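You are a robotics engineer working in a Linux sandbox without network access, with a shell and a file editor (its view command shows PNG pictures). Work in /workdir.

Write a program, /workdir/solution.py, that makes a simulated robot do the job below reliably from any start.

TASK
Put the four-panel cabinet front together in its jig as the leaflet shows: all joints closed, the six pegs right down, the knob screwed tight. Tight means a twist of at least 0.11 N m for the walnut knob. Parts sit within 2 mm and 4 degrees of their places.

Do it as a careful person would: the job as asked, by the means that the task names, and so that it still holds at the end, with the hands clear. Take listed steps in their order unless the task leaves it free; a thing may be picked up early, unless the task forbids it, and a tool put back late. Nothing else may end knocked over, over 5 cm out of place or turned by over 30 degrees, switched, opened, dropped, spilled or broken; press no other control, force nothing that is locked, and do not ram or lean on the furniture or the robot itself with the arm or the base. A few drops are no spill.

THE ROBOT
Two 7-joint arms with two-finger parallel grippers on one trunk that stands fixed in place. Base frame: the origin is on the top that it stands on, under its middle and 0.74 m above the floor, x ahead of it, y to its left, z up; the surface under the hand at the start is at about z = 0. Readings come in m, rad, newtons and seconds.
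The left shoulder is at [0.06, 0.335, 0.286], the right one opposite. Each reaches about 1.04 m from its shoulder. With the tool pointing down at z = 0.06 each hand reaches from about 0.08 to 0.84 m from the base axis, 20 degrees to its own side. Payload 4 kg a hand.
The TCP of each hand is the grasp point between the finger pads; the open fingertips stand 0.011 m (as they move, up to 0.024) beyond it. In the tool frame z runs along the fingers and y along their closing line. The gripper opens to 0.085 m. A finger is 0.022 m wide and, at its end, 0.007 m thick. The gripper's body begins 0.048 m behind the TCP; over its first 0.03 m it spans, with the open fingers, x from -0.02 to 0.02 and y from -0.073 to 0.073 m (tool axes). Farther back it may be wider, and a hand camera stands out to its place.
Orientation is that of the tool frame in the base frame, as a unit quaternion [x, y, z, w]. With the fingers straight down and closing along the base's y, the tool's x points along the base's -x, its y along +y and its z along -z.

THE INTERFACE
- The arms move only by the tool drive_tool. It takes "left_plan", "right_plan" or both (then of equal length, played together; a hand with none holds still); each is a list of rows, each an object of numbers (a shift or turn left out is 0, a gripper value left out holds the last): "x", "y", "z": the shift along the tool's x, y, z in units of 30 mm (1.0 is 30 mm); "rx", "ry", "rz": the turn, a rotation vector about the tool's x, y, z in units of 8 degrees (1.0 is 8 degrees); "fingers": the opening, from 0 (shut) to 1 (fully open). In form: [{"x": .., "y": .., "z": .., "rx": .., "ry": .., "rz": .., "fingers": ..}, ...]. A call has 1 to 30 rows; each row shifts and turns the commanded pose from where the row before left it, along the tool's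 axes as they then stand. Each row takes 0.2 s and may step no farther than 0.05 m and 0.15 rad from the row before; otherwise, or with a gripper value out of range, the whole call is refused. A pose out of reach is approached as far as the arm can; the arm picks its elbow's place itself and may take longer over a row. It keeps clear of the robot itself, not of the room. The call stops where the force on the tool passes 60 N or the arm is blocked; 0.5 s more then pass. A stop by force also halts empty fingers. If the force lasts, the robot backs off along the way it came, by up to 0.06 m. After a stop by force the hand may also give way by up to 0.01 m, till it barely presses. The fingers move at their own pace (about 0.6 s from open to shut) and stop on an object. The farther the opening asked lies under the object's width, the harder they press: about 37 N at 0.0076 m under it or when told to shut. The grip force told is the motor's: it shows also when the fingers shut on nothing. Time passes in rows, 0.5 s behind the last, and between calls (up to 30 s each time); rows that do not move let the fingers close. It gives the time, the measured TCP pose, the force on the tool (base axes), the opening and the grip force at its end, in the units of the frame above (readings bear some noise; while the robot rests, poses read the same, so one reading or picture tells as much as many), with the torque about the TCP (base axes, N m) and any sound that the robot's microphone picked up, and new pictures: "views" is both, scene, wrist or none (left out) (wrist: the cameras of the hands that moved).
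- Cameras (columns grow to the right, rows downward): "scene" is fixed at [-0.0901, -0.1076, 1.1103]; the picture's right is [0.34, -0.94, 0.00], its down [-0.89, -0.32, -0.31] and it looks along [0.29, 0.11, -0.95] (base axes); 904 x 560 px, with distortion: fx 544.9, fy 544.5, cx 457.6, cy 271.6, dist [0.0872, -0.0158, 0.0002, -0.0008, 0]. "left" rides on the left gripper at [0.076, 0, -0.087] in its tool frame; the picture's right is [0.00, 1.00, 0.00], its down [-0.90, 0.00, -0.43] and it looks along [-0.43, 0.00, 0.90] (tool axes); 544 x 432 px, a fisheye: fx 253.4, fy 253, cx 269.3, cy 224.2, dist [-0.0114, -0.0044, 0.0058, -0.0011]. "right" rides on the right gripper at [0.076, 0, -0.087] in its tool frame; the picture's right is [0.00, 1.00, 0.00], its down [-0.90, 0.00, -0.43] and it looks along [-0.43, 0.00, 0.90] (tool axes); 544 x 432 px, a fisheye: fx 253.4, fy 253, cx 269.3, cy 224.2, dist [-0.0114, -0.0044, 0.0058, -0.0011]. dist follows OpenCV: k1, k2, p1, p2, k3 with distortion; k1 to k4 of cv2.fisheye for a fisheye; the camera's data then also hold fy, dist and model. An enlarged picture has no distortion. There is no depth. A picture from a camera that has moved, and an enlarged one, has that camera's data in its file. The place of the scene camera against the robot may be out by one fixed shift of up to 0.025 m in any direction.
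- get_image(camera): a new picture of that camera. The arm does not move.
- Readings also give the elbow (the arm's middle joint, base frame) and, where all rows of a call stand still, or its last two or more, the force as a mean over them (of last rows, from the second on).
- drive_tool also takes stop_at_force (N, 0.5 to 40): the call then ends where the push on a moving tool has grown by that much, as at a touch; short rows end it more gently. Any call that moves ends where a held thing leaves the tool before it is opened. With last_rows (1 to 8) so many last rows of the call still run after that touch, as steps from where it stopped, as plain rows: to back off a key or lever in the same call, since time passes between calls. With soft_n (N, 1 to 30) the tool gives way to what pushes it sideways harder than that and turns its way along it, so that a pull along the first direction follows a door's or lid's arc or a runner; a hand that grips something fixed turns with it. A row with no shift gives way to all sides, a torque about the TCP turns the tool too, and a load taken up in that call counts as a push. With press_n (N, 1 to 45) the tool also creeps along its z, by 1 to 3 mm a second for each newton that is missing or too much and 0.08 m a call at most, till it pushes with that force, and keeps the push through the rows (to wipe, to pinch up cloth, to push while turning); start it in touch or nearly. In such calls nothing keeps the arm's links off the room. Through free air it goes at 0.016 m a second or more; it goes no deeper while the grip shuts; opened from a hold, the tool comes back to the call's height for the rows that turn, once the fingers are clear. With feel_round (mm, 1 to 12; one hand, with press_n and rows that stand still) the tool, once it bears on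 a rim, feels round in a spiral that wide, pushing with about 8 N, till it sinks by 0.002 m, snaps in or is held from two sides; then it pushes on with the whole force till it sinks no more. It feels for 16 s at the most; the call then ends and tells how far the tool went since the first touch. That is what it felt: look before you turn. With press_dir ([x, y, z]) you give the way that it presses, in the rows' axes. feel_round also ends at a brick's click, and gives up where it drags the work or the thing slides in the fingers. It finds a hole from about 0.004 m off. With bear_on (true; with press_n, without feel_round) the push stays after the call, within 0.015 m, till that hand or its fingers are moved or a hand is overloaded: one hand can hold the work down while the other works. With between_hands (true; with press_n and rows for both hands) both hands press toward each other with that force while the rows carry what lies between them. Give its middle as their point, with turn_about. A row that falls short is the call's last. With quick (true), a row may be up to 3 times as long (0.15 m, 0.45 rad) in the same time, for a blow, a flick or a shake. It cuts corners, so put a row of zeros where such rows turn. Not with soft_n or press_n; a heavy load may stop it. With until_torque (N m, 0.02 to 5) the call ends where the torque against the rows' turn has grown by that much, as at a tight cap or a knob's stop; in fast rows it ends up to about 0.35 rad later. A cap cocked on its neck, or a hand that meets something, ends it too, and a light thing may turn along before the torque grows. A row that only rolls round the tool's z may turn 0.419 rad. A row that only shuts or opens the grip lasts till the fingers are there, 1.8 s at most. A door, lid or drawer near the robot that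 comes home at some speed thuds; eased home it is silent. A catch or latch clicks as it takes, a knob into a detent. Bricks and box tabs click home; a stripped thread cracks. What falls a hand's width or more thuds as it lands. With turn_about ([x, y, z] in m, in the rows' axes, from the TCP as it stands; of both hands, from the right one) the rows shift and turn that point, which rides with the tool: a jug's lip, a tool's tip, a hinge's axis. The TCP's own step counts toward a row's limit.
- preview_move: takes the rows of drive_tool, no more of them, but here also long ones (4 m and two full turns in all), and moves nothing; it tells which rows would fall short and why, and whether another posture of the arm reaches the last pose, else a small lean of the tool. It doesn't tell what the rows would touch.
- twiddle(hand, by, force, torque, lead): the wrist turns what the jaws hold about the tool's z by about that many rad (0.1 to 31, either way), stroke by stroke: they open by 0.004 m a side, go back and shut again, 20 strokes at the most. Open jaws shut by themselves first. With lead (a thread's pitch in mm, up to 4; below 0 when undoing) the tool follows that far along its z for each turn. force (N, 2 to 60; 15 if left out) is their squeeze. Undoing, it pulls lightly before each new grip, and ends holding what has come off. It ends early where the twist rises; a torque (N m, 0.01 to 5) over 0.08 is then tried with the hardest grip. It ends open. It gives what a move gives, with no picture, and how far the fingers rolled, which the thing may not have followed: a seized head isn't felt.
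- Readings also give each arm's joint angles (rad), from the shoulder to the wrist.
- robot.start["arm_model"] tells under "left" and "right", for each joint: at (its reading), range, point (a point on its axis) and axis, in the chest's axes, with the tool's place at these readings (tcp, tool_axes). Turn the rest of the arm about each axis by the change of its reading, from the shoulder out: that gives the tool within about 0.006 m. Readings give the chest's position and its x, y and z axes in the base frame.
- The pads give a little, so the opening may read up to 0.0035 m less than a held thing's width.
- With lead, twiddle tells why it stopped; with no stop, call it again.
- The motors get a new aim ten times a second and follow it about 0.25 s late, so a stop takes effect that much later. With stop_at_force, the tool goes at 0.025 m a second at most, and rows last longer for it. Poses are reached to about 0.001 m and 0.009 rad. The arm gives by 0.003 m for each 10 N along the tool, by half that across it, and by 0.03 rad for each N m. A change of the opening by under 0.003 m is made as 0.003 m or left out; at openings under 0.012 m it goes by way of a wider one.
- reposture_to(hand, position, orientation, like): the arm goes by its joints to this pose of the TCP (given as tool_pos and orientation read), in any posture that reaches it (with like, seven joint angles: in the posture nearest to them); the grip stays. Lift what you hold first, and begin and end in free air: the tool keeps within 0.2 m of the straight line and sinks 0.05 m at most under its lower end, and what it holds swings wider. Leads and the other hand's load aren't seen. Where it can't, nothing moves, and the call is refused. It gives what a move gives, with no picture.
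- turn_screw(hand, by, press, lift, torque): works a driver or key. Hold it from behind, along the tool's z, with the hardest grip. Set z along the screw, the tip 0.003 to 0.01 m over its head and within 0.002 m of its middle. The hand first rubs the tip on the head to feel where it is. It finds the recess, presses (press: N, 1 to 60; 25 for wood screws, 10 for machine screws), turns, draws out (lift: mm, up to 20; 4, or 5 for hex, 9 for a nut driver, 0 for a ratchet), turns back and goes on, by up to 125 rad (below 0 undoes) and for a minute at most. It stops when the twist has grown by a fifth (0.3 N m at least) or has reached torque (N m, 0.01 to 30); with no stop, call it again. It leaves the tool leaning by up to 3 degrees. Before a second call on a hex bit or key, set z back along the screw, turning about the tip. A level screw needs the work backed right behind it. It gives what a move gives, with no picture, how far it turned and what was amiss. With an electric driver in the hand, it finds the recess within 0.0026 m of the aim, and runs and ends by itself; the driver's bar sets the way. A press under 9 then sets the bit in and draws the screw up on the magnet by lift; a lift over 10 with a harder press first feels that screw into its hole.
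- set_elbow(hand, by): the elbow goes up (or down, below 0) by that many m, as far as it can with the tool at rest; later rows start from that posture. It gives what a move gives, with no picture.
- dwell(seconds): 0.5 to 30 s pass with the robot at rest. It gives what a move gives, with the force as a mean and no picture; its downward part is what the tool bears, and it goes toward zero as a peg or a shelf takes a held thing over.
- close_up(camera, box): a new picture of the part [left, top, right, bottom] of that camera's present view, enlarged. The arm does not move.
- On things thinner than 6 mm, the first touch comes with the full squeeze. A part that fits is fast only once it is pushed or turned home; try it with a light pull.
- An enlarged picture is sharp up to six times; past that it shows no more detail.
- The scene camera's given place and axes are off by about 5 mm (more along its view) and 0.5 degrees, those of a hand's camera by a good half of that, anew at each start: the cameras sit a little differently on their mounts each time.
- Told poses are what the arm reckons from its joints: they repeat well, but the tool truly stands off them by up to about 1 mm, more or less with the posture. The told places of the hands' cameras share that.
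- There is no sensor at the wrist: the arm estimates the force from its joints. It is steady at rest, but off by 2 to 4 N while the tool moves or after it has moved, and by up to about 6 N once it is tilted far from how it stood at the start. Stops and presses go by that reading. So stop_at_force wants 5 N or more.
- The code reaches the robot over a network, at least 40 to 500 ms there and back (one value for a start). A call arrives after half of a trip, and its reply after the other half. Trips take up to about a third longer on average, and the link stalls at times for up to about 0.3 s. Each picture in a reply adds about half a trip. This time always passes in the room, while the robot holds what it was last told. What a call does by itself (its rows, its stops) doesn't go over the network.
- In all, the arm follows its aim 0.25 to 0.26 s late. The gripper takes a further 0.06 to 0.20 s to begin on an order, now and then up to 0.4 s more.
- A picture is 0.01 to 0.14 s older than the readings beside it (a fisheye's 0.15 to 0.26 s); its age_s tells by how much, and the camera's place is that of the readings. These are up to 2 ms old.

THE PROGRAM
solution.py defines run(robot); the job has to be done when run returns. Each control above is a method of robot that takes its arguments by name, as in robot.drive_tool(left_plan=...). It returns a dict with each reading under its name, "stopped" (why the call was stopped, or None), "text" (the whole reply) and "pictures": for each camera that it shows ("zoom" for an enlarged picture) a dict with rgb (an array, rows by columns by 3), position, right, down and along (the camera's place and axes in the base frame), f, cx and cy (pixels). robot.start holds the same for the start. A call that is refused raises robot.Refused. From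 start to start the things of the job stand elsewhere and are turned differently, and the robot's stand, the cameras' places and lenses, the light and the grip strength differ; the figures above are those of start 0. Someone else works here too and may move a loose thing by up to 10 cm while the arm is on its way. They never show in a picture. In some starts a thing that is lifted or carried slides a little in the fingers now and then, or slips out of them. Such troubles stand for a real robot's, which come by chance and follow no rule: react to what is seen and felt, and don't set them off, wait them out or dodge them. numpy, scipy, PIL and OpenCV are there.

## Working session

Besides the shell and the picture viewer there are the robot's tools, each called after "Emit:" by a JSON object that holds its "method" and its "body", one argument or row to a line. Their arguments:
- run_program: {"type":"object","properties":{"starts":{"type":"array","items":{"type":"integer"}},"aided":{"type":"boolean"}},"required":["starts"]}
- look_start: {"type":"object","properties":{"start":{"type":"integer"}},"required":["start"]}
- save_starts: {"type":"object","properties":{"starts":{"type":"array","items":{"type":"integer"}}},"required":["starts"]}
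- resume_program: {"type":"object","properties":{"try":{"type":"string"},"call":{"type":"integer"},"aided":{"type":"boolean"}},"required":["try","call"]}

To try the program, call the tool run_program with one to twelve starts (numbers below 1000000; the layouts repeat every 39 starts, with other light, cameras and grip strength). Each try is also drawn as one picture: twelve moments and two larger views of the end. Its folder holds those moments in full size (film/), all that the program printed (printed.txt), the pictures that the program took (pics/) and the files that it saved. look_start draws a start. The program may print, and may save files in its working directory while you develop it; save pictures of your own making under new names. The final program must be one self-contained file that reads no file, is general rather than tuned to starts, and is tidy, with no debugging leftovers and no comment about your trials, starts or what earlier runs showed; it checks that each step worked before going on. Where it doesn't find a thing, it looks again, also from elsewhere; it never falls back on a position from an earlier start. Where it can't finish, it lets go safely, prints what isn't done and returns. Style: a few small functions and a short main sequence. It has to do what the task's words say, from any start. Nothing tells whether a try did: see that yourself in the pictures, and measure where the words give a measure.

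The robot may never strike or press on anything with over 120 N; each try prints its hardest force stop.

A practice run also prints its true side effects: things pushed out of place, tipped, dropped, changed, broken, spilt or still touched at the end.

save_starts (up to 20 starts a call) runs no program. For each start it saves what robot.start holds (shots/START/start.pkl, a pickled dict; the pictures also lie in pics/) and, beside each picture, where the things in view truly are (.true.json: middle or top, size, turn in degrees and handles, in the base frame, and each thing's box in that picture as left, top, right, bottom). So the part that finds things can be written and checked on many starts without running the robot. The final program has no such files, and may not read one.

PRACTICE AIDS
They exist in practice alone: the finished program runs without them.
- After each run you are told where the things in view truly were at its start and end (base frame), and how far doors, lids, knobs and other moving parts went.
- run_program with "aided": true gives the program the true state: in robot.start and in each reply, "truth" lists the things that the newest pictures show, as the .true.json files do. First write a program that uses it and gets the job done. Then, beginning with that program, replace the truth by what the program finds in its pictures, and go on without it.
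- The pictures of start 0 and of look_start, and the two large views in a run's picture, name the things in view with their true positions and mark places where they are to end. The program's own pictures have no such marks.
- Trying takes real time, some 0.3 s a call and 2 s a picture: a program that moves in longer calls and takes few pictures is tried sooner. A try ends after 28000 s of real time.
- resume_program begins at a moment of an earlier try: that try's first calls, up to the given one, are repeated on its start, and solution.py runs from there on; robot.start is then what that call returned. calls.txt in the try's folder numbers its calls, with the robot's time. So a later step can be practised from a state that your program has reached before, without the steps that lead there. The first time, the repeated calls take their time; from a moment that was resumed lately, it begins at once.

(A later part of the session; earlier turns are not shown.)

```bash
cd /workdir; cat src/a_motion.py src/b_world.py
```

```text
"""Puts the four-panel cabinet front together in its jig.

Lengths are in millimetres, turns of poses in degrees, joint angles in radians, poses are 4 x 4 matrices.
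A part's frame lies on its underside, with x along it and y towards its grooved side.
The jig's frame lies on the bench amid its four screws, with x towards the fence.
"""
import contextlib
import functools
import itertools
from dataclasses import dataclass, field

import cv2
import numpy as np
from numpy.linalg import inv, norm
from scipy.optimize import least_squares
from scipy.spatial.transform import Rotation


class Trouble(Exception):
    """A step could not be done, or did not come out right."""


class NoWay(Trouble):
    """An arm has no clear way to a pose that it could work in."""


class Lost(Trouble):
    """A part is not where it was thought to be."""

    def __init__(self, part, sign):
        super().__init__(f'the {part.name or part.kind} {sign}')
        self.part = part


# ---------------------------------------------------------------- geometry

def pose(x=0., y=0., z=0., yaw=0., tilt=0.):
    """A frame at x, y, z, turned about the vertical and then tilted about its own y axis."""
    a, b = np.radians([yaw, tilt])
    ca, sa, cb, sb = np.cos(a), np.sin(a), np.cos(b), np.sin(b)
    return np.array([[ca * cb, -sa, ca * sb, x], [sa * cb, ca, sa * sb, y], [-sb, 0, cb, z], [0, 0, 0, 1]])


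def rigid(shift, turn):
    """A pose from a shift and a rotation vector."""
    frame = pose(*shift)
    frame[:3, :3] = cv2.Rodrigues(np.array(turn, float))[0]
    return frame


def between(a, b):
    """The shift and the rotation vector that lead from pose a to pose b, in a's axes."""
    return (b[:3, 3] - a[:3, 3]) @ a[:3, :3], cv2.Rodrigues(a[:3, :3].T @ b[:3, :3])[0].ravel()


def carry(frame, points):
    """Points given in a frame, as seen from outside it."""
    return np.asarray(points, float) @ frame[:3, :3].T + frame[:3, 3]


def yaw_of(frame):
    return np.degrees(np.arctan2(-frame[0, 1], frame[1, 1]))


def wrapped(angle, period=360.):
    return (angle + period / 2) % period - period / 2


def straight(start, *stations, step=40.):
    """Poses, one for each row of a move, along straight lines from start through the stations."""
    poses = []
    for a, b in zip((start,) + stations, stations):
        shift, turn = between(a, b)
        count = int(max(norm(shift) / step, norm(turn) / 0.13)) + 1
        poses += [a @ rigid(shift * i / count, turn * i / count) for i in range(1, count + 1)]
    return poses


def box(frame, x, y, z):
    """A box as (middle frame, half sizes), from its spans in a frame."""
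    spans = np.array([x, y, z], float)
    return frame @ pose(*spans.mean(1)), np.ptp(spans, axis=1) / 2


def box_gaps(balls, boxes):
    """The gap between each ball (x, y, z, radius) and the box nearest to it."""
    frames, halves = (np.array(column) for column in zip(*boxes))
    local = np.abs((balls[None, :, :3] - frames[:, None, :3, 3]) @ frames[:, :3, :3])
    return norm(np.maximum(local - halves[:, None], 0), axis=2).min(0) - balls[:, 3]


def ball_gap(a, b):
    """The least gap between two sets of balls."""
    a, b = a[..., :, None, :], b[..., None, :, :]
    return (norm(a[..., :3] - b[..., :3], axis=-1) - a[..., 3] - b[..., 3]).min()


# ---------------------------------------------------------------- one arm

def finger_reach(opening):
    """How far the fingertips stand beyond the TCP; the fingers swing on links of 57 mm."""
    return np.sqrt(57 ** 2 - ((opening - 13) / 2) ** 2) - 33


def hand_balls(opening):
    """Balls that cover fingers, gripper, cameras and wrist, in the tool frame."""
    tip, y = finger_reach(opening), opening / 2
    finger = [(x * (11 - r), y + r, tip - back, r) for x in (-1, 0, 1) for back, r in ((4, 4), (12, 5.5), (20, 6))]
    finger += [(0, y + 7, tip - 36, 12), (0, y + 10, tip - 52, 17), (0, 30 + y / 2, -63, 23)]
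    palm = [(0, 0, -72, 28), (78, 0, -105, 28), (52, -25, -168, 32), (52, 25, -168, 32)]
    wrist = [(0, 0, -back, 43) for back in (110, 160, 210, 260)]
    return np.array(finger + [(x, -y, z, r) for x, y, z, r in finger] + palm + wrist, float)


def row_between(a, b):
    """The row of drive_tool that leads from pose a to pose b."""
    shift, turn = between(a, b)
    return dict(zip(('x', 'y', 'z', 'rx', 'ry', 'rz'), np.r_[shift / 30, np.degrees(turn) / 8].tolist()))


class Arm:
    """One arm's kinematics, its commanded pose and its latest readings."""

    MARGINS = np.array([.15, .15, .15, .115, .15, .13, .15])
    LINK_BALLS = [(1, 0, 60), (1, 80, 52), (2, 170, 48), (2, 260, 48), (2, 340, 50), (3, 420, 60),
                  (3, 500, 48), (4, 580, 44), (4, 660, 44), (5, 735, 52)]

    def __init__(self, robot, name):
        self.robot, self.name, self.side = robot, name, 1 if name == 'left' else -1
        model = robot.start['arm_model'][name]
        chest = pose(*np.multiply(robot.start['chest position'], 1000))
        chest[:3, :3] = np.transpose(robot.start['chest axes'])
        tool = pose(*np.multiply(model['tcp'], 1000))
        tool[:3, :3] = Rotation.from_matrix(np.transpose(model['tool_axes'])).as_matrix()
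        self.set_axes(model['axis'] @ chest[:3, :3].T, carry(chest, np.multiply(model['point'], 1000)))
        upright = self.frames(-np.array(model['at']))
        self.set_axes(*self.moved_axes(upright))
        self.tool_upright = upright[-1] @ chest @ tool
        self.limits = np.array(model['range']) + self.MARGINS[:, None] * [1, -1]
        self.shoulder = np.r_[self.points[0, :2], self.points[1, 2]]
        self.column = np.array([(*self.shoulder[:2], z, 48) for z in np.arange(0, 260, 30)])
        self.read(robot.start)
        self.aim, self.load, self.mount = self.measured, [], MOUNT
        self.jig, self.tint, self.mishaps = None, 0., []

    def set_axes(self, axes, points):
        self.axes, self.points = axes / norm(axes, axis=1, keepdims=True), points
        self.twists = np.zeros((7, 4, 4))
        self.twists[:, :3, :3] = np.cross(np.eye(3), self.axes[:, None])
        self.twists[:, :3, 3] = np.cross(points, self.axes)

    def moved_axes(self, frames):
        turns = frames[:, :3, :3]
        return (turns @ self.axes[..., None])[..., 0], (turns @ self.points[..., None])[..., 0] + frames[:, :3, 3]

    def frames(self, joints):
        """How far each link has moved from where it is when the arm stands upright."""
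        q = joints[:, None, None]
        steps = np.eye(4) + np.sin(q) * self.twists + (1 - np.cos(q)) * (self.twists @ self.twists)
        return np.array(list(itertools.accumulate(steps, np.matmul)))

    def tool(self, joints):
        return self.frames(joints)[-1] @ self.tool_upright

    def balls(self, joints, opening=85., load=()):
        """Balls round the links, then round the hand and a load."""
        frames = self.frames(joints)
        links = [(*carry(frames[i], self.shoulder + [0, 0, up]), r) for i, up, r in self.LINK_BALLS]
        hand = np.vstack([hand_balls(opening), *load])
        return np.vstack([links, np.c_[carry(frames[-1] @ self.tool_upright, hand[:, :3]), hand[:, 3]]])

    def solve(self, joints, target):
        """The posture that the least joint motion leads to at the target, or None."""
        for _ in range(8):
            frames = self.frames(joints)
            tool = frames[-1] @ self.tool_upright
            shift, turn = between(tool, target)
            if norm(shift) < .5 and norm(turn) < .003:
                inside = np.all((self.limits[:, 0] < joints) & (joints < self.limits[:, 1]))
                return joints if inside else None
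            axes, points = self.moved_axes(frames)
            jacobian = np.c_[np.cross(axes, tool[:3, 3] - points) / 1000, axes]
            error = np.r_[tool[:3, :3] @ shift / 1000, tool[:3, :3] @ turn]
            joints = joints + jacobian @ np.linalg.solve(jacobian.T @ jacobian + 1e-5 * np.eye(6), error)
        return None

    def follow(self, joints, poses):
        """The postures that drive_tool goes through along the poses, or None if it cannot."""
        path = [joints]
        for target in poses:
            path.append(self.solve(path[-1], target))
            if path[-1] is None or np.abs(path[-1] - path[-2]).max() > .45:
                return None
        return path

    def postures(self, target):
        """Postures that reach the target, the one with the highest elbow first."""
        upper, fore, hand = np.diff([*self.points[[1, 3, 5], 2], self.tool_upright[2, 3]])
        line = carry(target, [0, 0, -hand]) - self.shoulder
        bend = (line @ line - upper ** 2 - fore ** 2) / (2 * upper * fore)
        if not np.cos(self.limits[3, 1]) < bend < .97:
            return
        bend, sense = np.arccos(bend), np.sign(self.axes[:, 2])
        for swivel in (0, .5, -.5, 1., -1.):
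            x, y, z = carry(pose(z=upper, yaw=np.degrees(swivel), tilt=np.degrees(bend)), (0, 0, fore))
            out = np.sqrt(max(line[:2] @ line[:2] - y * y, 1))
            joints = np.array([np.arctan2(line[1], line[0]) - np.arctan2(y, out),
                               np.arctan2(out, line[2]) - np.arctan2(x, z), swivel, bend, 0, 0, 0])
            joints[[0, 2]] *= sense[[0, 2]]
            rest = self.frames(joints)[3, :3, :3].T @ target[:3, :3] @ self.tool_upright[:3, :3].T
            roll = wrapped(np.arctan2(rest[1, 2], rest[0, 2]), np.pi)
            rest = pose(yaw=-np.degrees(roll))[:3, :3] @ rest
            pitch, spin = np.arctan2(rest[0, 2], rest[2, 2]), np.arctan2(rest[1, 0], rest[1, 1])
            joints[4:] = roll * sense[4], pitch, spin * sense[6]
            joints = self.solve(joints, target)
            if joints is not None:
                yield joints

    def read(self, reply):
        self.reply = reply
        self.joints = np.array(reply[self.name + '_joint angles'])
        self.opening = 1000 * reply[self.name + '_width']
        self.force = np.array(reply[self.name + '_force'])
        self.measured = pose(*np.multiply(reply[self.name + '_tool_pos'], 1000))
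        self.measured[:3, :3] = Rotation.from_quat(reply[self.name + '_orientation']).as_matrix()

    def order(self, control, **arguments):
        """Gives the robot an order and takes in its readings. True if nothing stopped the arm."""
        try:
            self.read(getattr(self.robot, control)(**arguments))
        except self.robot.Refused as refusal:
            raise Trouble(f'the {self.name} arm refused an order: {refusal}')
        if self.reply['stopped']:
            self.aim = self.measured
        return not self.reply['stopped']

    def drive(self, poses, *openings, **options):
        """Plays the poses as rows, the first of them with the openings. True if nothing stopped the arm."""
        rows = [row_between(a, b) for a, b in zip([self.aim] + poses, poses)]
        for row, opening in zip(rows, openings):
            row['fingers'] = float(np.clip(opening / 85, 0, 1))
        for first in range(0, len(rows), 30):
            if not self.order('drive_tool', **{self.name + '_plan': rows[first:first + 30]}, **options):
                return False
        # Rows are steps, so errors of the aim add up; where the hand ends in free air, its reading corrects them.
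        shift, turn = between(poses[-1], self.measured)
        share = 0 if options else 1 if norm(shift) > 1.5 or norm(turn) > .012 else .4
        self.aim = poses[-1] @ rigid(share * shift, share * turn)
        return True

    def set_fingers(self, opening):
        self.order('drive_tool', **{self.name + '_plan': [{'fingers': float(opening / 85)}]})

    def feel(self, *stations, force=12, step=5.):
        """Goes slowly through the stations; False if something pushed back harder than the force before the end."""
        return self.drive(straight(self.aim, *stations, step=step), stop_at_force=force)

    def reposture(self, joints, splits=2):
        """Goes by the joints into a posture, in halves if the robot finds no way at one go."""
        target = self.tool(joints)
        try:
            arrived = self.order('reposture_to', hand=self.name, like=joints.tolist(),
                                 position=(target[:3, 3] / 1000).tolist(),
                                 orientation=Rotation.from_matrix(target[:3, :3]).as_quat().tolist())
        except Trouble:
            if not splits:
                raise
            return self.reposture((self.joints + joints) / 2, splits - 1) and self.reposture(joints, splits - 1)
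        self.aim = self.measured
        return arrived


# ---------------------------------------------------------------- the things and the room

BOARD, PEG_FOOT = 12., 14.
SHAPES = {
    'stile': [((-138, 138), (-16, 16), (0, 20))],
    'rail': [((-53, 53), (-16, 16), (0, 20)), ((-73, 73), (-9, 9), (6, 14))],
    'muntin': [((-40.8, 40.8), (-11, 11), (0, 20)), ((-46.5, 46.5), (-5, 5), (6, 14))],
    'panel': [((-46.3, 46.3), (-26.25, 26.25), (6.3, 14)), ((-30.5, 30.5), (-11, 11), (0, 19))],
    'knob': [((-14, 14), (-14, 14), (0, 29.5))],
    'fallen knob': [((0, 14), (-14, 14), (0, 28)), ((-15, 0), (-8.5, 8.5), (0, 22))],
    'peg': [((-4, 4), (-4, 4), (0, 42))],
    'fallen peg': [((-21, 21), (-4, 4), (0, 6))],
    'rack': [((-104.5, 104.5), (-20, 20), (0, 24))],
    'jig': [((-86.5, 147), (-157.5, 157.5), (0, BOARD)), ((126, 147), (-157.5, 157.5), (0, 29)),
            ((101, 126), (138.5, 157.5), (0, 22)), ((101, 126), (-157.5, -138.5), (0, 22)),
            ((6, 47.5), (130.4, 162), (0, 22)), ((6, 47.5), (-162, -130.4), (0, 22))],
}
SHAPES.update({'fallen ' + kind: [(x, np.subtract(z, 10), np.add(y, SHAPES[kind][0][1][1])) for x, y, z in SHAPES[kind]]
               for kind in ('stile', 'rail', 'muntin')})
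HOLES = {'stile': [(-114, 5, 20), (0, 5, 20), (114, 5, 20)], 'rail': [(-64, 0, 14), (64, 0, 14)]}
ROUND, PEGS = ('knob', 'peg'), ('peg', 'fallen peg')
TILTS = (0, 12, -12, 25, -25, 40, -40, 52, -52)
STUD = (-57, -3, 20)
MEETINGS = {90: (250, 0, 115), 180: (250, 0, 145)}
SCREWS = np.array([(x, y, 12.7) for x in (-76.4, 76.4) for y in (-146.8, 146.8)])
DOWN = pose(tilt=180)
OVERHEAD = [box(pose(), (-2000, 2000), (-2000, 2000), (0, 56))]


@dataclass(eq=False)
class Part:
    kind: str
    frame: np.ndarray = None
    name: str = ''
    seat: object = None  # the seat in whose lane it was set down
    fitted: bool = False
    doubts: int = 0  # how often it was missed since it was last in the fingers

    def boxes(self):
        stud = [box(self.frame @ pose(*STUD), (-3, 3), (-3, 3), (0, 8))] if self.name == 'knob stile' else []
        return [box(self.frame, *spans) for spans in SHAPES[self.kind]] + stud

    def extent(self):
        """Half its length, half its width and its height."""
        return np.max(SHAPES[self.kind], (0, 2))

    def corners(self):
        spans = zip(np.min(SHAPES[self.kind], (0, 2)), self.extent())
        return carry(self.frame, list(itertools.product(*spans)))


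@dataclass
class Bench:
    """All that is known of the workplace."""
    robot: object
    arms: list
    jig: Part = None
    leaflet: np.ndarray = None
    parts: list = field(default_factory=list)

    def other(self, arm):
        return self.arms[arm is self.arms[0]]

    def named(self, name):
        return next(part for part in self.parts if name in (part.name, part.kind))

    def loose(self, *names):
        return [part for part in self.parts if not part.fitted and (part.name in names or part.kind in names)]

    def room(self):
        """Boxes for the bench top, the trunk, the walls and the leaflet's stand."""
        jig, far = self.jig.frame, 2000
        return [box(pose(), (-far, far), (-far, far), (-far, -1)), box(pose(), (-110, 46), (-46, 46), (0, 135)),
                box(pose(tilt=-15), (-200, 30), (-60, 60), (150, 1000)), box(jig, (-far, far), (-far, -598), (0, far)),
                box(jig, (425, far), (-far, far), (0, far)), box(self.leaflet, (-8, 335), (-214, 214), (-300, 0))]

    def things(self, but=None, without=()):
        """Boxes for the jig and the parts, but for one part and without those of some kinds."""
        parts = [part for part in [self.jig] + self.parts if part is not but and part.kind not in without]
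        return [b for part in parts if part.frame is not None for b in part.boxes()]


# ---------------------------------------------------------------- moving through free air

def rest_pose(bench, arm):
    """High up at the arm's own side, out of the other arm's way."""
    y = 560 if arm.side > 0 else min(bench.jig.frame[1, 3] - 420, -320)
    return pose(380, y, 400, 180 + np.degrees(np.arctan2(y - arm.shoulder[1], 320)), 25) @ DOWN


def parked(bench, arm):
    return norm(between(arm.aim, rest_pose(bench, arm))[0]) < 30


def making_way(bench, arm):
    """Balls round an arm as it stands while the other one works, larger ones if its posture there is still open."""
    if parked(bench, arm):
        return arm.balls(arm.joints)
    return arm.balls(next(arm.postures(rest_pose(bench, arm)))) + [0, 0, 0, 40]


def clearances(bench, arm, path, opening, boxes, neighbour, load=()):
    """The room to spare along a path: to the boxes, the other arm, the arm itself and the arms' columns."""
    balls = np.array([arm.balls(joints, opening, load) for joints in path])
    flat, hand = balls.reshape(-1, 4), balls[:, len(arm.LINK_BALLS):]
    guarded = hand + [0, 0, 0, 18] * (hand[..., 3:] > 10)
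    return np.array([np.min(box_gaps(flat, bench.room() + boxes) - flat[:, 3] / 4), ball_gap(flat, neighbour) - 20,
                     ball_gap(hand, balls[:, :4]) - 8, ball_gap(flat, bench.other(arm).column) - 8,
                     ball_gap(guarded, np.vstack([arm.column for arm in bench.arms])) - 8])


def joint_line(a, b):
    return list(np.linspace(a, b, int(np.abs(b - a).max() / .04) + 2))


def thinned(start, poses):
    """As few of the poses as rows of allowed length need."""
    kept = [start]
    for this, ahead in zip(poses, poses[1:]):
        shift, turn = between(kept[-1], ahead)
        if norm(shift) > 48 or norm(turn) > .145:
            kept.append(this)
    return kept[1:] + poses[-1:]


def ways(arm, start, goal):
    """Ways between two postures, each as the postures to go through, the most direct first."""
    yield [start, goal]
    yield [start, *(next(arm.postures(pose(z=90) @ arm.tool(q)), q) for q in (start, goal)), goal]
    for swing in np.random.default_rng(0).normal(size=(60, 7)) * np.linspace(.15, .6, 60)[:, None]:
        yield [start, np.clip((start + goal) / 2 + swing - [0, .2, 0, .1, 0, 0, 0], *arm.limits.T), goal]


def workable(bench, arm, joints, work, opening, boxes, neighbour):
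    """Whether the arm, from this posture, can go straight through the poses of the work."""
    path = arm.follow(joints, straight(arm.tool(joints), *work, step=15))
    return (path is not None and clearances(bench, arm, path[:1], 85, OVERHEAD, neighbour).min() > 0
            and clearances(bench, arm, path, opening, boxes, neighbour).min() > 0)


def reachable(bench, arm, target, work=(), opening=85., boxes=OVERHEAD):
    neighbour = making_way(bench, bench.other(arm))
    return any(workable(bench, arm, joints, work, opening, boxes, neighbour) for joints in arm.postures(target))


def move(bench, arm, target, work=(), opening=85., boxes=OVERHEAD):
    """Takes the hand to the target, into a posture from which the work can follow with that opening among the boxes."""
    other = bench.other(arm)
    neighbour, laden = (other.balls(other.joints, other.opening, load) for load in ((), other.load))
    width = arm.opening if arm.load else 85
    at_start = clearances(bench, arm, [arm.joints], width, OVERHEAD, laden, arm.load)
    least = np.clip(at_start - 2, [-4, -15, -8, -8, -15], 0)

    def clear(path):
        return np.all(clearances(bench, arm, path, width, OVERHEAD, laden, arm.load) > least)

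    def ready(joints):
        return workable(bench, arm, joints, work, opening, boxes, neighbour)

    if np.abs(arm.aim - target).max() < 4 and norm(between(arm.aim, target)[1]) < .03 and ready(arm.joints):
        return
    for goal in filter(ready, arm.postures(target)):
        for way in ways(arm, arm.joints, goal):
            line = [joints for a, b in zip(way, way[1:]) for joints in joint_line(a, b)[1:]]
            if not clear(line[::-2]):
                continue
            poses = thinned(arm.aim, [arm.tool(joints) for joints in line] + [target])
            path, fingers = arm.follow(arm.joints, poses), [] if arm.load else [85]
            if path and abs(path[-1][2] - goal[2]) < 1 and clear(path[1:]) and ready(path[-1]):
                arrived = arm.drive(poses, *fingers)
            else:
                arrived = all(arm.reposture(joints) for joints in way[1:]) and arm.drive([target], *fingers)
            if not arrived:
                raise Trouble(f'the {arm.name} arm was stopped on its way: {arm.reply["stopped"]}')
            return
    raise NoWay(f'the {arm.name} arm has no clear way')


def park(bench, arm):
    if not parked(bench, arm):
        move(bench, arm, rest_pose(bench, arm))


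def travel(bench, arm, target, *demands):
    """Like move, with the other arm making way first."""
    park(bench, bench.other(arm))
    move(bench, arm, target, *demands)


def awkwardness(bench, arm, tool):
    """How ill a pose suits an arm: far off, with a twisted wrist, after a change of arms, or failed before."""
    out = tool[:2, 3] - arm.shoulder[:2]
    twist = wrapped(yaw_of(tool) - 180 - np.degrees(np.arctan2(out[1], out[0])))
    failures = sum(np.all(np.abs(tool - failed) < [.1, .1, .1, 10]) for failed in arm.mishaps)
    return max(norm(out) - 450, 0) / 120 + (twist / 130) ** 2 + .7 * parked(bench, arm) + 100 * failures
```

```bash
cd /workdir; cat src/c_view.py src/d_find.py
```

```text
# ---------------------------------------------------------------- pictures

MOUNT = pose(76.2, 0, -87, tilt=-25.47) @ pose(yaw=90)


def grid(frame, x, y, z, step):
    """Points of a flat patch in a frame; rows run along its x and columns along its y."""
    xs, ys = (np.arange(low, high + step / 2, step) for low, high in (x, y))
    return carry(frame, np.stack(np.broadcast_arrays(xs[:, None], ys, float(z)), axis=-1))


def square(frame, reach, step, z=0.):
    """A grid that reaches equally far to all sides."""
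    return grid(frame, (-reach, reach), (-reach, reach), z, step)


def around(points, margin):
    """The corners of a level square round each of the points."""
    return np.reshape(points, (-1, 1, 3)) + square(pose(), margin, 2 * margin).reshape(-1, 3)


def project(lens, points):
    """The pixels of points given in the camera's frame."""
    off_axis = np.maximum(norm(points[..., :2], axis=-1, keepdims=True), 1e-9)
    angle = np.arctan2(off_axis, points[..., 2:])
    if lens.get('model') == 'fisheye':
        radius = angle * np.polyval([*lens['dist'][::-1], 1], angle ** 2)
    else:
        radius = np.tan(np.minimum(angle, 1.5))
    return points[..., :2] / off_axis * radius * [lens['f'], lens.get('fy', lens['f'])] + [lens['cx'], lens['cy']]


def crossed(eye, points, boxes):
    """Which of the sight lines from the eye to the points pass through one of the boxes."""
    hit = np.zeros(points.shape[:-1], bool)
    for frame, half in boxes:
        start = carry(inv(frame), eye)
        rays = carry(inv(frame), points) - start + 1e-9
        near, far = (-half * np.sign(rays) - start) / rays, (half * np.sign(rays) - start) / rays
        hit |= np.maximum(near.max(-1), 0) < np.minimum(far.min(-1), 1)
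    return hit


def in_sight(tool, points, opening, blockers):
    """Which points the camera of a hand at this pose sees, past its own fingers and the blocking balls."""
    rays = carry(inv(tool), points) - MOUNT[:3, 3]
    ranges = norm(rays, axis=-1, keepdims=True)
    _, down, along = np.moveaxis(rays / ranges @ MOUNT[:3, :3], -1, 0)
    seen = (along > .48) & (down > -.73)
    tip = finger_reach(opening) + 3
    for x, last, inner in (14, tip, 3), (-12, tip, 3), (20, -10, 22), (20, -31, 50):
        share = (x - MOUNT[0, 3]) / np.minimum(rays[..., 0], -1e-6)
        y, z = np.abs(rays[..., 1] * share) - opening / 2, MOUNT[2, 3] + rays[..., 2] * share
        seen &= ~((share < 1) & (z < last) & (y > -inner) & (y < 26 - z / 2))
    middles = carry(inv(tool), blockers[:, :3]) - MOUNT[:3, 3]
    along = rays / ranges @ middles.T
    near = np.sum(middles ** 2, axis=1) - along ** 2 < (blockers[:, 3] + 4) ** 2
    return seen & ~np.any(near & (along > 0) & (along < ranges), axis=-1)


class View:
    """A hand camera's picture with the pose that it was taken from."""

    def __init__(self, bench, arm, picture):
        other = bench.other(arm)
        balls = np.vstack([arm.column, arm.balls(arm.joints)[:6], other.column, other.balls(other.joints)])
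        self.arm, self.picture, self.opening, self.blockers = arm, picture, arm.opening, balls[balls[:, 3] > 10]
        self.tool, self.camera = arm.measured, arm.measured @ arm.mount

    def pixels(self, points):
        return project(self.picture, carry(inv(self.camera), points))

    def rgb(self, points):
        """Red, green and blue at a two-dimensional array of points."""
        image, pixels = self.picture['rgb'].astype(np.float32), self.pixels(points).astype(np.float32)
        return np.moveaxis(cv2.remap(image, pixels, None, cv2.INTER_LINEAR) if points.size else points, -1, 0)

    def colours(self, points):
        """Brightness, warmth and greenness, on a logarithmic scale so that shade leaves the last two alone."""
        red, green, blue = np.log(self.rgb(points) + 6)
        return np.array([(red + green + blue) / 3, red - blue, green - (red + blue) / 2])

    def sees(self, points):
        pixels = self.pixels(points)
        inside = np.all((pixels > 1) & (pixels < np.array(self.picture['rgb'].shape[1::-1]) - 2), axis=-1)
        return inside & in_sight(self.tool, points, self.opening, self.blockers)


def look(bench, arm, points=None, margin=16.):
    """A new picture: enlarged to the points and a margin round them, or without either the whole view."""
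    if points is None or margin is None:
        return View(bench, arm, bench.robot.get_image(camera=arm.name)['pictures'][arm.name])
    lens = bench.robot.start['pictures'][arm.name]
    pixels = project(lens, carry(inv(arm.measured @ arm.mount), around(points, margin))).reshape(-1, 2)
    size = np.array(lens['rgb'].shape[1::-1])
    low = np.clip(pixels.min(0), 0, size - 40).astype(int)
    high = np.clip(pixels.max(0), low + 40, size).astype(int)
    reply = bench.robot.close_up(camera=arm.name, box=[*low.tolist(), *high.tolist()])
    return View(bench, arm, reply['pictures']['zoom'])


def camera_at(eye, yaw, tilt=0.):
    """The tool pose that puts the hand's camera at the place eye."""
    return pose(*eye, yaw, tilt) @ DOWN @ pose(*-MOUNT[:3, 3])


def look_at(bench, points, eyes, margin=16.):
    """A picture of the points from the first of the places eyes that a camera can get to and see them from, or None."""
    blockers = np.vstack([arm.column for arm in bench.arms])
    for eye in eyes:
        open_view = ~crossed(np.array(eye), points + [0, 0, 25], bench.room()[1:])
        choices = [(arm, camera_at(eye, yaw)) for arm in bench.arms for yaw in range(0, 360, 30)]
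        for arm, tool in sorted(choices, key=lambda choice: awkwardness(bench, *choice)):
            if np.mean(open_view & in_sight(tool, points, 85, blockers)) > .8 and reachable(bench, arm, tool):
                with contextlib.suppress(NoWay):
                    travel(bench, arm, tool)
                    return look(bench, arm, points, margin)
    return None


# ---------------------------------------------------------------- finding things on the bench

MAP_X, MAP_Y, MAP_STEP = (-30, 750), (-840, 750), 3.
MATERIAL = {'jig': 'dark', 'rack': 'dark', 'stile': 'pine', 'rail': 'pine', 'muntin': 'pine',
            'panel': 'walnut', 'knob': 'walnut'}
DRAWINGS = [(46, -129, 30, 42), (50, 22, 26, 40), (42, 135, 30, 34), *((130, y, 20, 34) for y in (148, 46, -54, -153))]


def soft(value, width):
    return np.clip(value / width, -1, 1)


def material_maps(bench, views, height=17.):
    """For each material a map of the bench: 1 where it lies, -1 where it does not, 0 where nothing was seen."""
    points, total, weights = grid(pose(), MAP_X, MAP_Y, height, MAP_STEP), 0, 1e-30
    for view in views:
        eye, seen = view.camera[:3, 3], view.sees(points)
        if bench.jig:
            seen &= ~crossed(eye, points, bench.room()[1:]) & (carry(inv(bench.jig.frame), points)[..., 1] < 595)
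        colours, ranges, glare = view.colours(points), norm(points - eye, axis=-1), view.rgb(points).max(0) > 243
        usable = colours[:, seen & ~glare]
        top = np.median(usable[:, usable[0] > np.percentile(usable[0], 70) - .4], axis=1)
        weight = seen * np.where(glare, .03, 1) * (eye[2] / ranges) ** 6 / ranges ** 2
        total, weights, view.arm.tint = total + weight * (colours - top[:, None, None]), weights + weight, top[1]
    bright, warm, green = (cv2.GaussianBlur(layer, (0, 0), .6) for layer in total / weights)
    wood = soft(warm - .11 + np.clip(bright + .05, 0, .2) / 5, .04)  # bright light bleaches it
    walnut = soft(-green - .015 - (bright + .1) / 30, .015)
    maps = {'pine': np.minimum(wood, -walnut), 'walnut': np.minimum(wood, walnut),
            'dark': soft(2 * np.maximum(warm - .1, 0) - np.minimum(warm, 0) - bright - 1, .2)}
    return {name: (layer * (weights > 1e-20)).astype(np.float32) for name, layer in maps.items()}


def footprint(kind, points, margin=0.):
    """Which points, given in a part's frame, lie in its outline from above."""
    x, y = points[..., 0], points[..., 1]
    if kind == 'knob':
        return np.hypot(x, y) < 14 + margin
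    return np.any([(x > a - margin) & (x < b + margin) & (y > c - margin) & (y < d + margin)
                   for (a, b), (c, d), _ in SHAPES[kind]], axis=0)


def covered(part, margin=0.):
    return footprint(part.kind, grid(inv(part.frame), MAP_X, MAP_Y, 0, MAP_STEP), margin)


def best_match(layer, kind):
    """The place on a map that looks most like the outline of this kind of thing, and how much (1 at best)."""
    reach = MAP_STEP * ((np.hypot(*np.abs(SHAPES[kind]).max((0, 2))[:2]) + 12) // MAP_STEP)
    best = -1, None
    yaws = {'knob': [0], 'jig': range(-12, 13, 2), 'stile': range(0, 180, 2), 'rack': range(0, 180, 2)}
    for yaw in yaws.get(kind, range(0, 180, 4)):
        points = square(pose(yaw=-yaw), reach, MAP_STEP)
        inner, outer = footprint(kind, points), footprint(kind, points, 11) & ~footprint(kind, points, 2)
        kernel = (inner / inner.sum() - outer / outer.sum()) / 2
        _, score, _, (column, row) = cv2.minMaxLoc(cv2.filter2D(layer, -1, kernel, borderType=cv2.BORDER_CONSTANT))
        if score > best[0]:
            best = score, pose(MAP_X[0] + row * MAP_STEP, MAP_Y[0] + column * MAP_STEP, 0, yaw)
    return best


def find_jig(bench, views):
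    """Finds the jig roughly in the hands' first pictures, or else from farther back."""
    for arm in bench.arms + [None]:
        score, frame = best_match(material_maps(bench, views)['dark'], 'jig')
        if score > .5:
            return Part('jig', frame)
        if arm:
            arm.drive(straight(arm.aim, pose(-60, 0, 50) @ arm.aim))
            views.append(look(bench, arm))
    raise Trouble('the jig is not to be seen')


def find_leaflet(bench, views):
    """The plane of the leaflet that leans behind the jig, found by the warm colours of its drawings."""
    marks = grid(pose(), (0, 170), (-280, 280), 0, 7).reshape(-1, 3)
    drawn = np.any([np.all(np.abs(marks[:, :2] - (x, y)) < halves, axis=1) for x, y, *halves in DRAWINGS], axis=0)
    best = np.array([226., 0, 0])
    for steps in ([0], range(-200, 201, 10), [0]), (range(-24, 25, 8), (-8, 0, 8), range(-9, 10, 3)):
        guesses = best + list(itertools.product(*steps))
        frames = [bench.jig.frame @ pose(x, y, 7, yaw, -60) for x, y, yaw in guesses]
        points, scores = np.array([carry(frame, marks) for frame in frames]), 0
        for view in views:
            warm = view.colours(points)[1]
            scores = scores + np.clip(warm - np.median(warm) - .06, 0, .15) * view.sees(points) @ (drawn - .5)
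        best = guesses[np.argmax(scores)]
    return frames[np.argmax(scores)]


def ground(bench, part, place):
    """The height of what the part would lie on at this place: the bench, the jig or another part."""
    return max([0] + [frame[2, 3] + half[2] for frame, half in bench.things(part, PEGS)
                      if np.all(np.abs(carry(inv(frame), place))[:2] < half[:2] + 5)])


def find_parts(bench, views, wanted, least=.55):
    """Seeks the wanted parts, then others that are plainly gone from their places. False if a wanted one is missing."""
    maps = material_maps(bench, views)
    others = [part for part in bench.parts if part.kind in MATERIAL and part not in wanted]
    sought = wanted + [part for part in others
                       if not part.fitted and maps[MATERIAL[part.kind]][covered(part)].mean() < -.2]
    maps['dark'][covered(bench.jig, 5)] = -1
    for part in [part for part in others if part not in sought] + sought:
        if part in sought:
            score, frame = best_match(maps[MATERIAL[part.kind]], part.kind)
            if score > (least if part in wanted else .75):
                part.frame, part.name = pose(z=ground(bench, part, frame[:3, 3])) @ frame, ''
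            elif part in wanted:
                return False
        for material in MATERIAL[part.kind], 'dark':
            maps[material][covered(part, 5)] = -.5 if part.fitted else -1
    return True


def looks(bench, arm, stations, points=None):
    """Pictures with the hand's camera at or over each of the stations (x, y, z, yaw) that it can get to."""
    for x, y, z, yaw in stations:
        tool = next((t for t in (camera_at((x, y, z + up), yaw) for up in (0, 60)) if reachable(bench, arm, t)), None)
        if tool is not None:
            travel(bench, arm, tool)
            yield look(bench, arm, points)


def survey(bench, arm, shift=0.):
    """Pictures of the arm's half of the bench."""
    y = bench.jig.frame[1, 3]
    stations = [(x + shift, y + arm.side * (out - shift), 370, 180) for x, out in ((600, 360), (350, 360), (290, 60))]
    return list(looks(bench, arm, stations))


def screw_sightings(view, jig, reach=20):
    """The jig's screws that a picture shows, each as (number, its line of sight in the camera's frame)."""
    radii = norm(square(pose(), 6, .25), axis=-1)
    ring = cv2.GaussianBlur(((radii > 1.6) & (radii < 3.6)).astype(np.float32), (0, 0), 2)
    for number, screw in enumerate(SCREWS):
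        points = square(jig @ pose(*screw), reach + 6, .25)
        scores = cv2.matchTemplate(view.rgb(points).mean(0), ring, cv2.TM_CCOEFF_NORMED)
        _, score, _, (column, row) = cv2.minMaxLoc(scores)
        patch = points[row:row + 49:24, column:column + 49:24]
        if score > .6 and view.sees(patch).all():
            yield number, carry(inv(view.camera), patch[1, 1])


def calibrate(bench, arm):
    """Finds how the hand's camera truly sits, and where the jig is, from the jig's screws seen from several sides."""
    jig, sightings = bench.jig.frame, []
    stations = [(10, -20, 290, 270), (30, -30, 220, 225), (90, -130, 300, 180), (0, 0, 200, 180),
                (90, 130, 300, 180), (30, 30, 220, 135), (10, 20, 290, 90)]
    stations = [(*carry(jig, (x, y * arm.side, z)), yaw * arm.side) for x, y, z, yaw in stations]
    for view in looks(bench, arm, stations, carry(jig, SCREWS * [1.1, 1.05, 1])):
        sightings += [(view.tool, *sighting) for sighting in screw_sightings(view, jig)]
    if len(sightings) < 12:
        raise Trouble("the jig's screws are not to be seen")

    def misses(guess):
        mount, screws = arm.mount @ rigid(guess[:3], guess[3:6] / 100), carry(jig @ pose(*guess[6:]), SCREWS)
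        seen = [(carry(inv(tool @ mount), screws[number]), line) for tool, number, line in sightings]
        off_line = [(point - line * point[2] / line[2])[:2] for point, line in seen]
        return np.r_[np.ravel(off_line), guess[:3] / 5, guess[3:6] * 2, guess[8] * 3]

    found = least_squares(misses, np.zeros(10), loss='soft_l1', f_scale=.3).x
    arm.mount = arm.mount @ rigid(found[:3], found[3:6] / 100)
    arm.jig = bench.jig.frame = jig @ pose(*found[6:])
```

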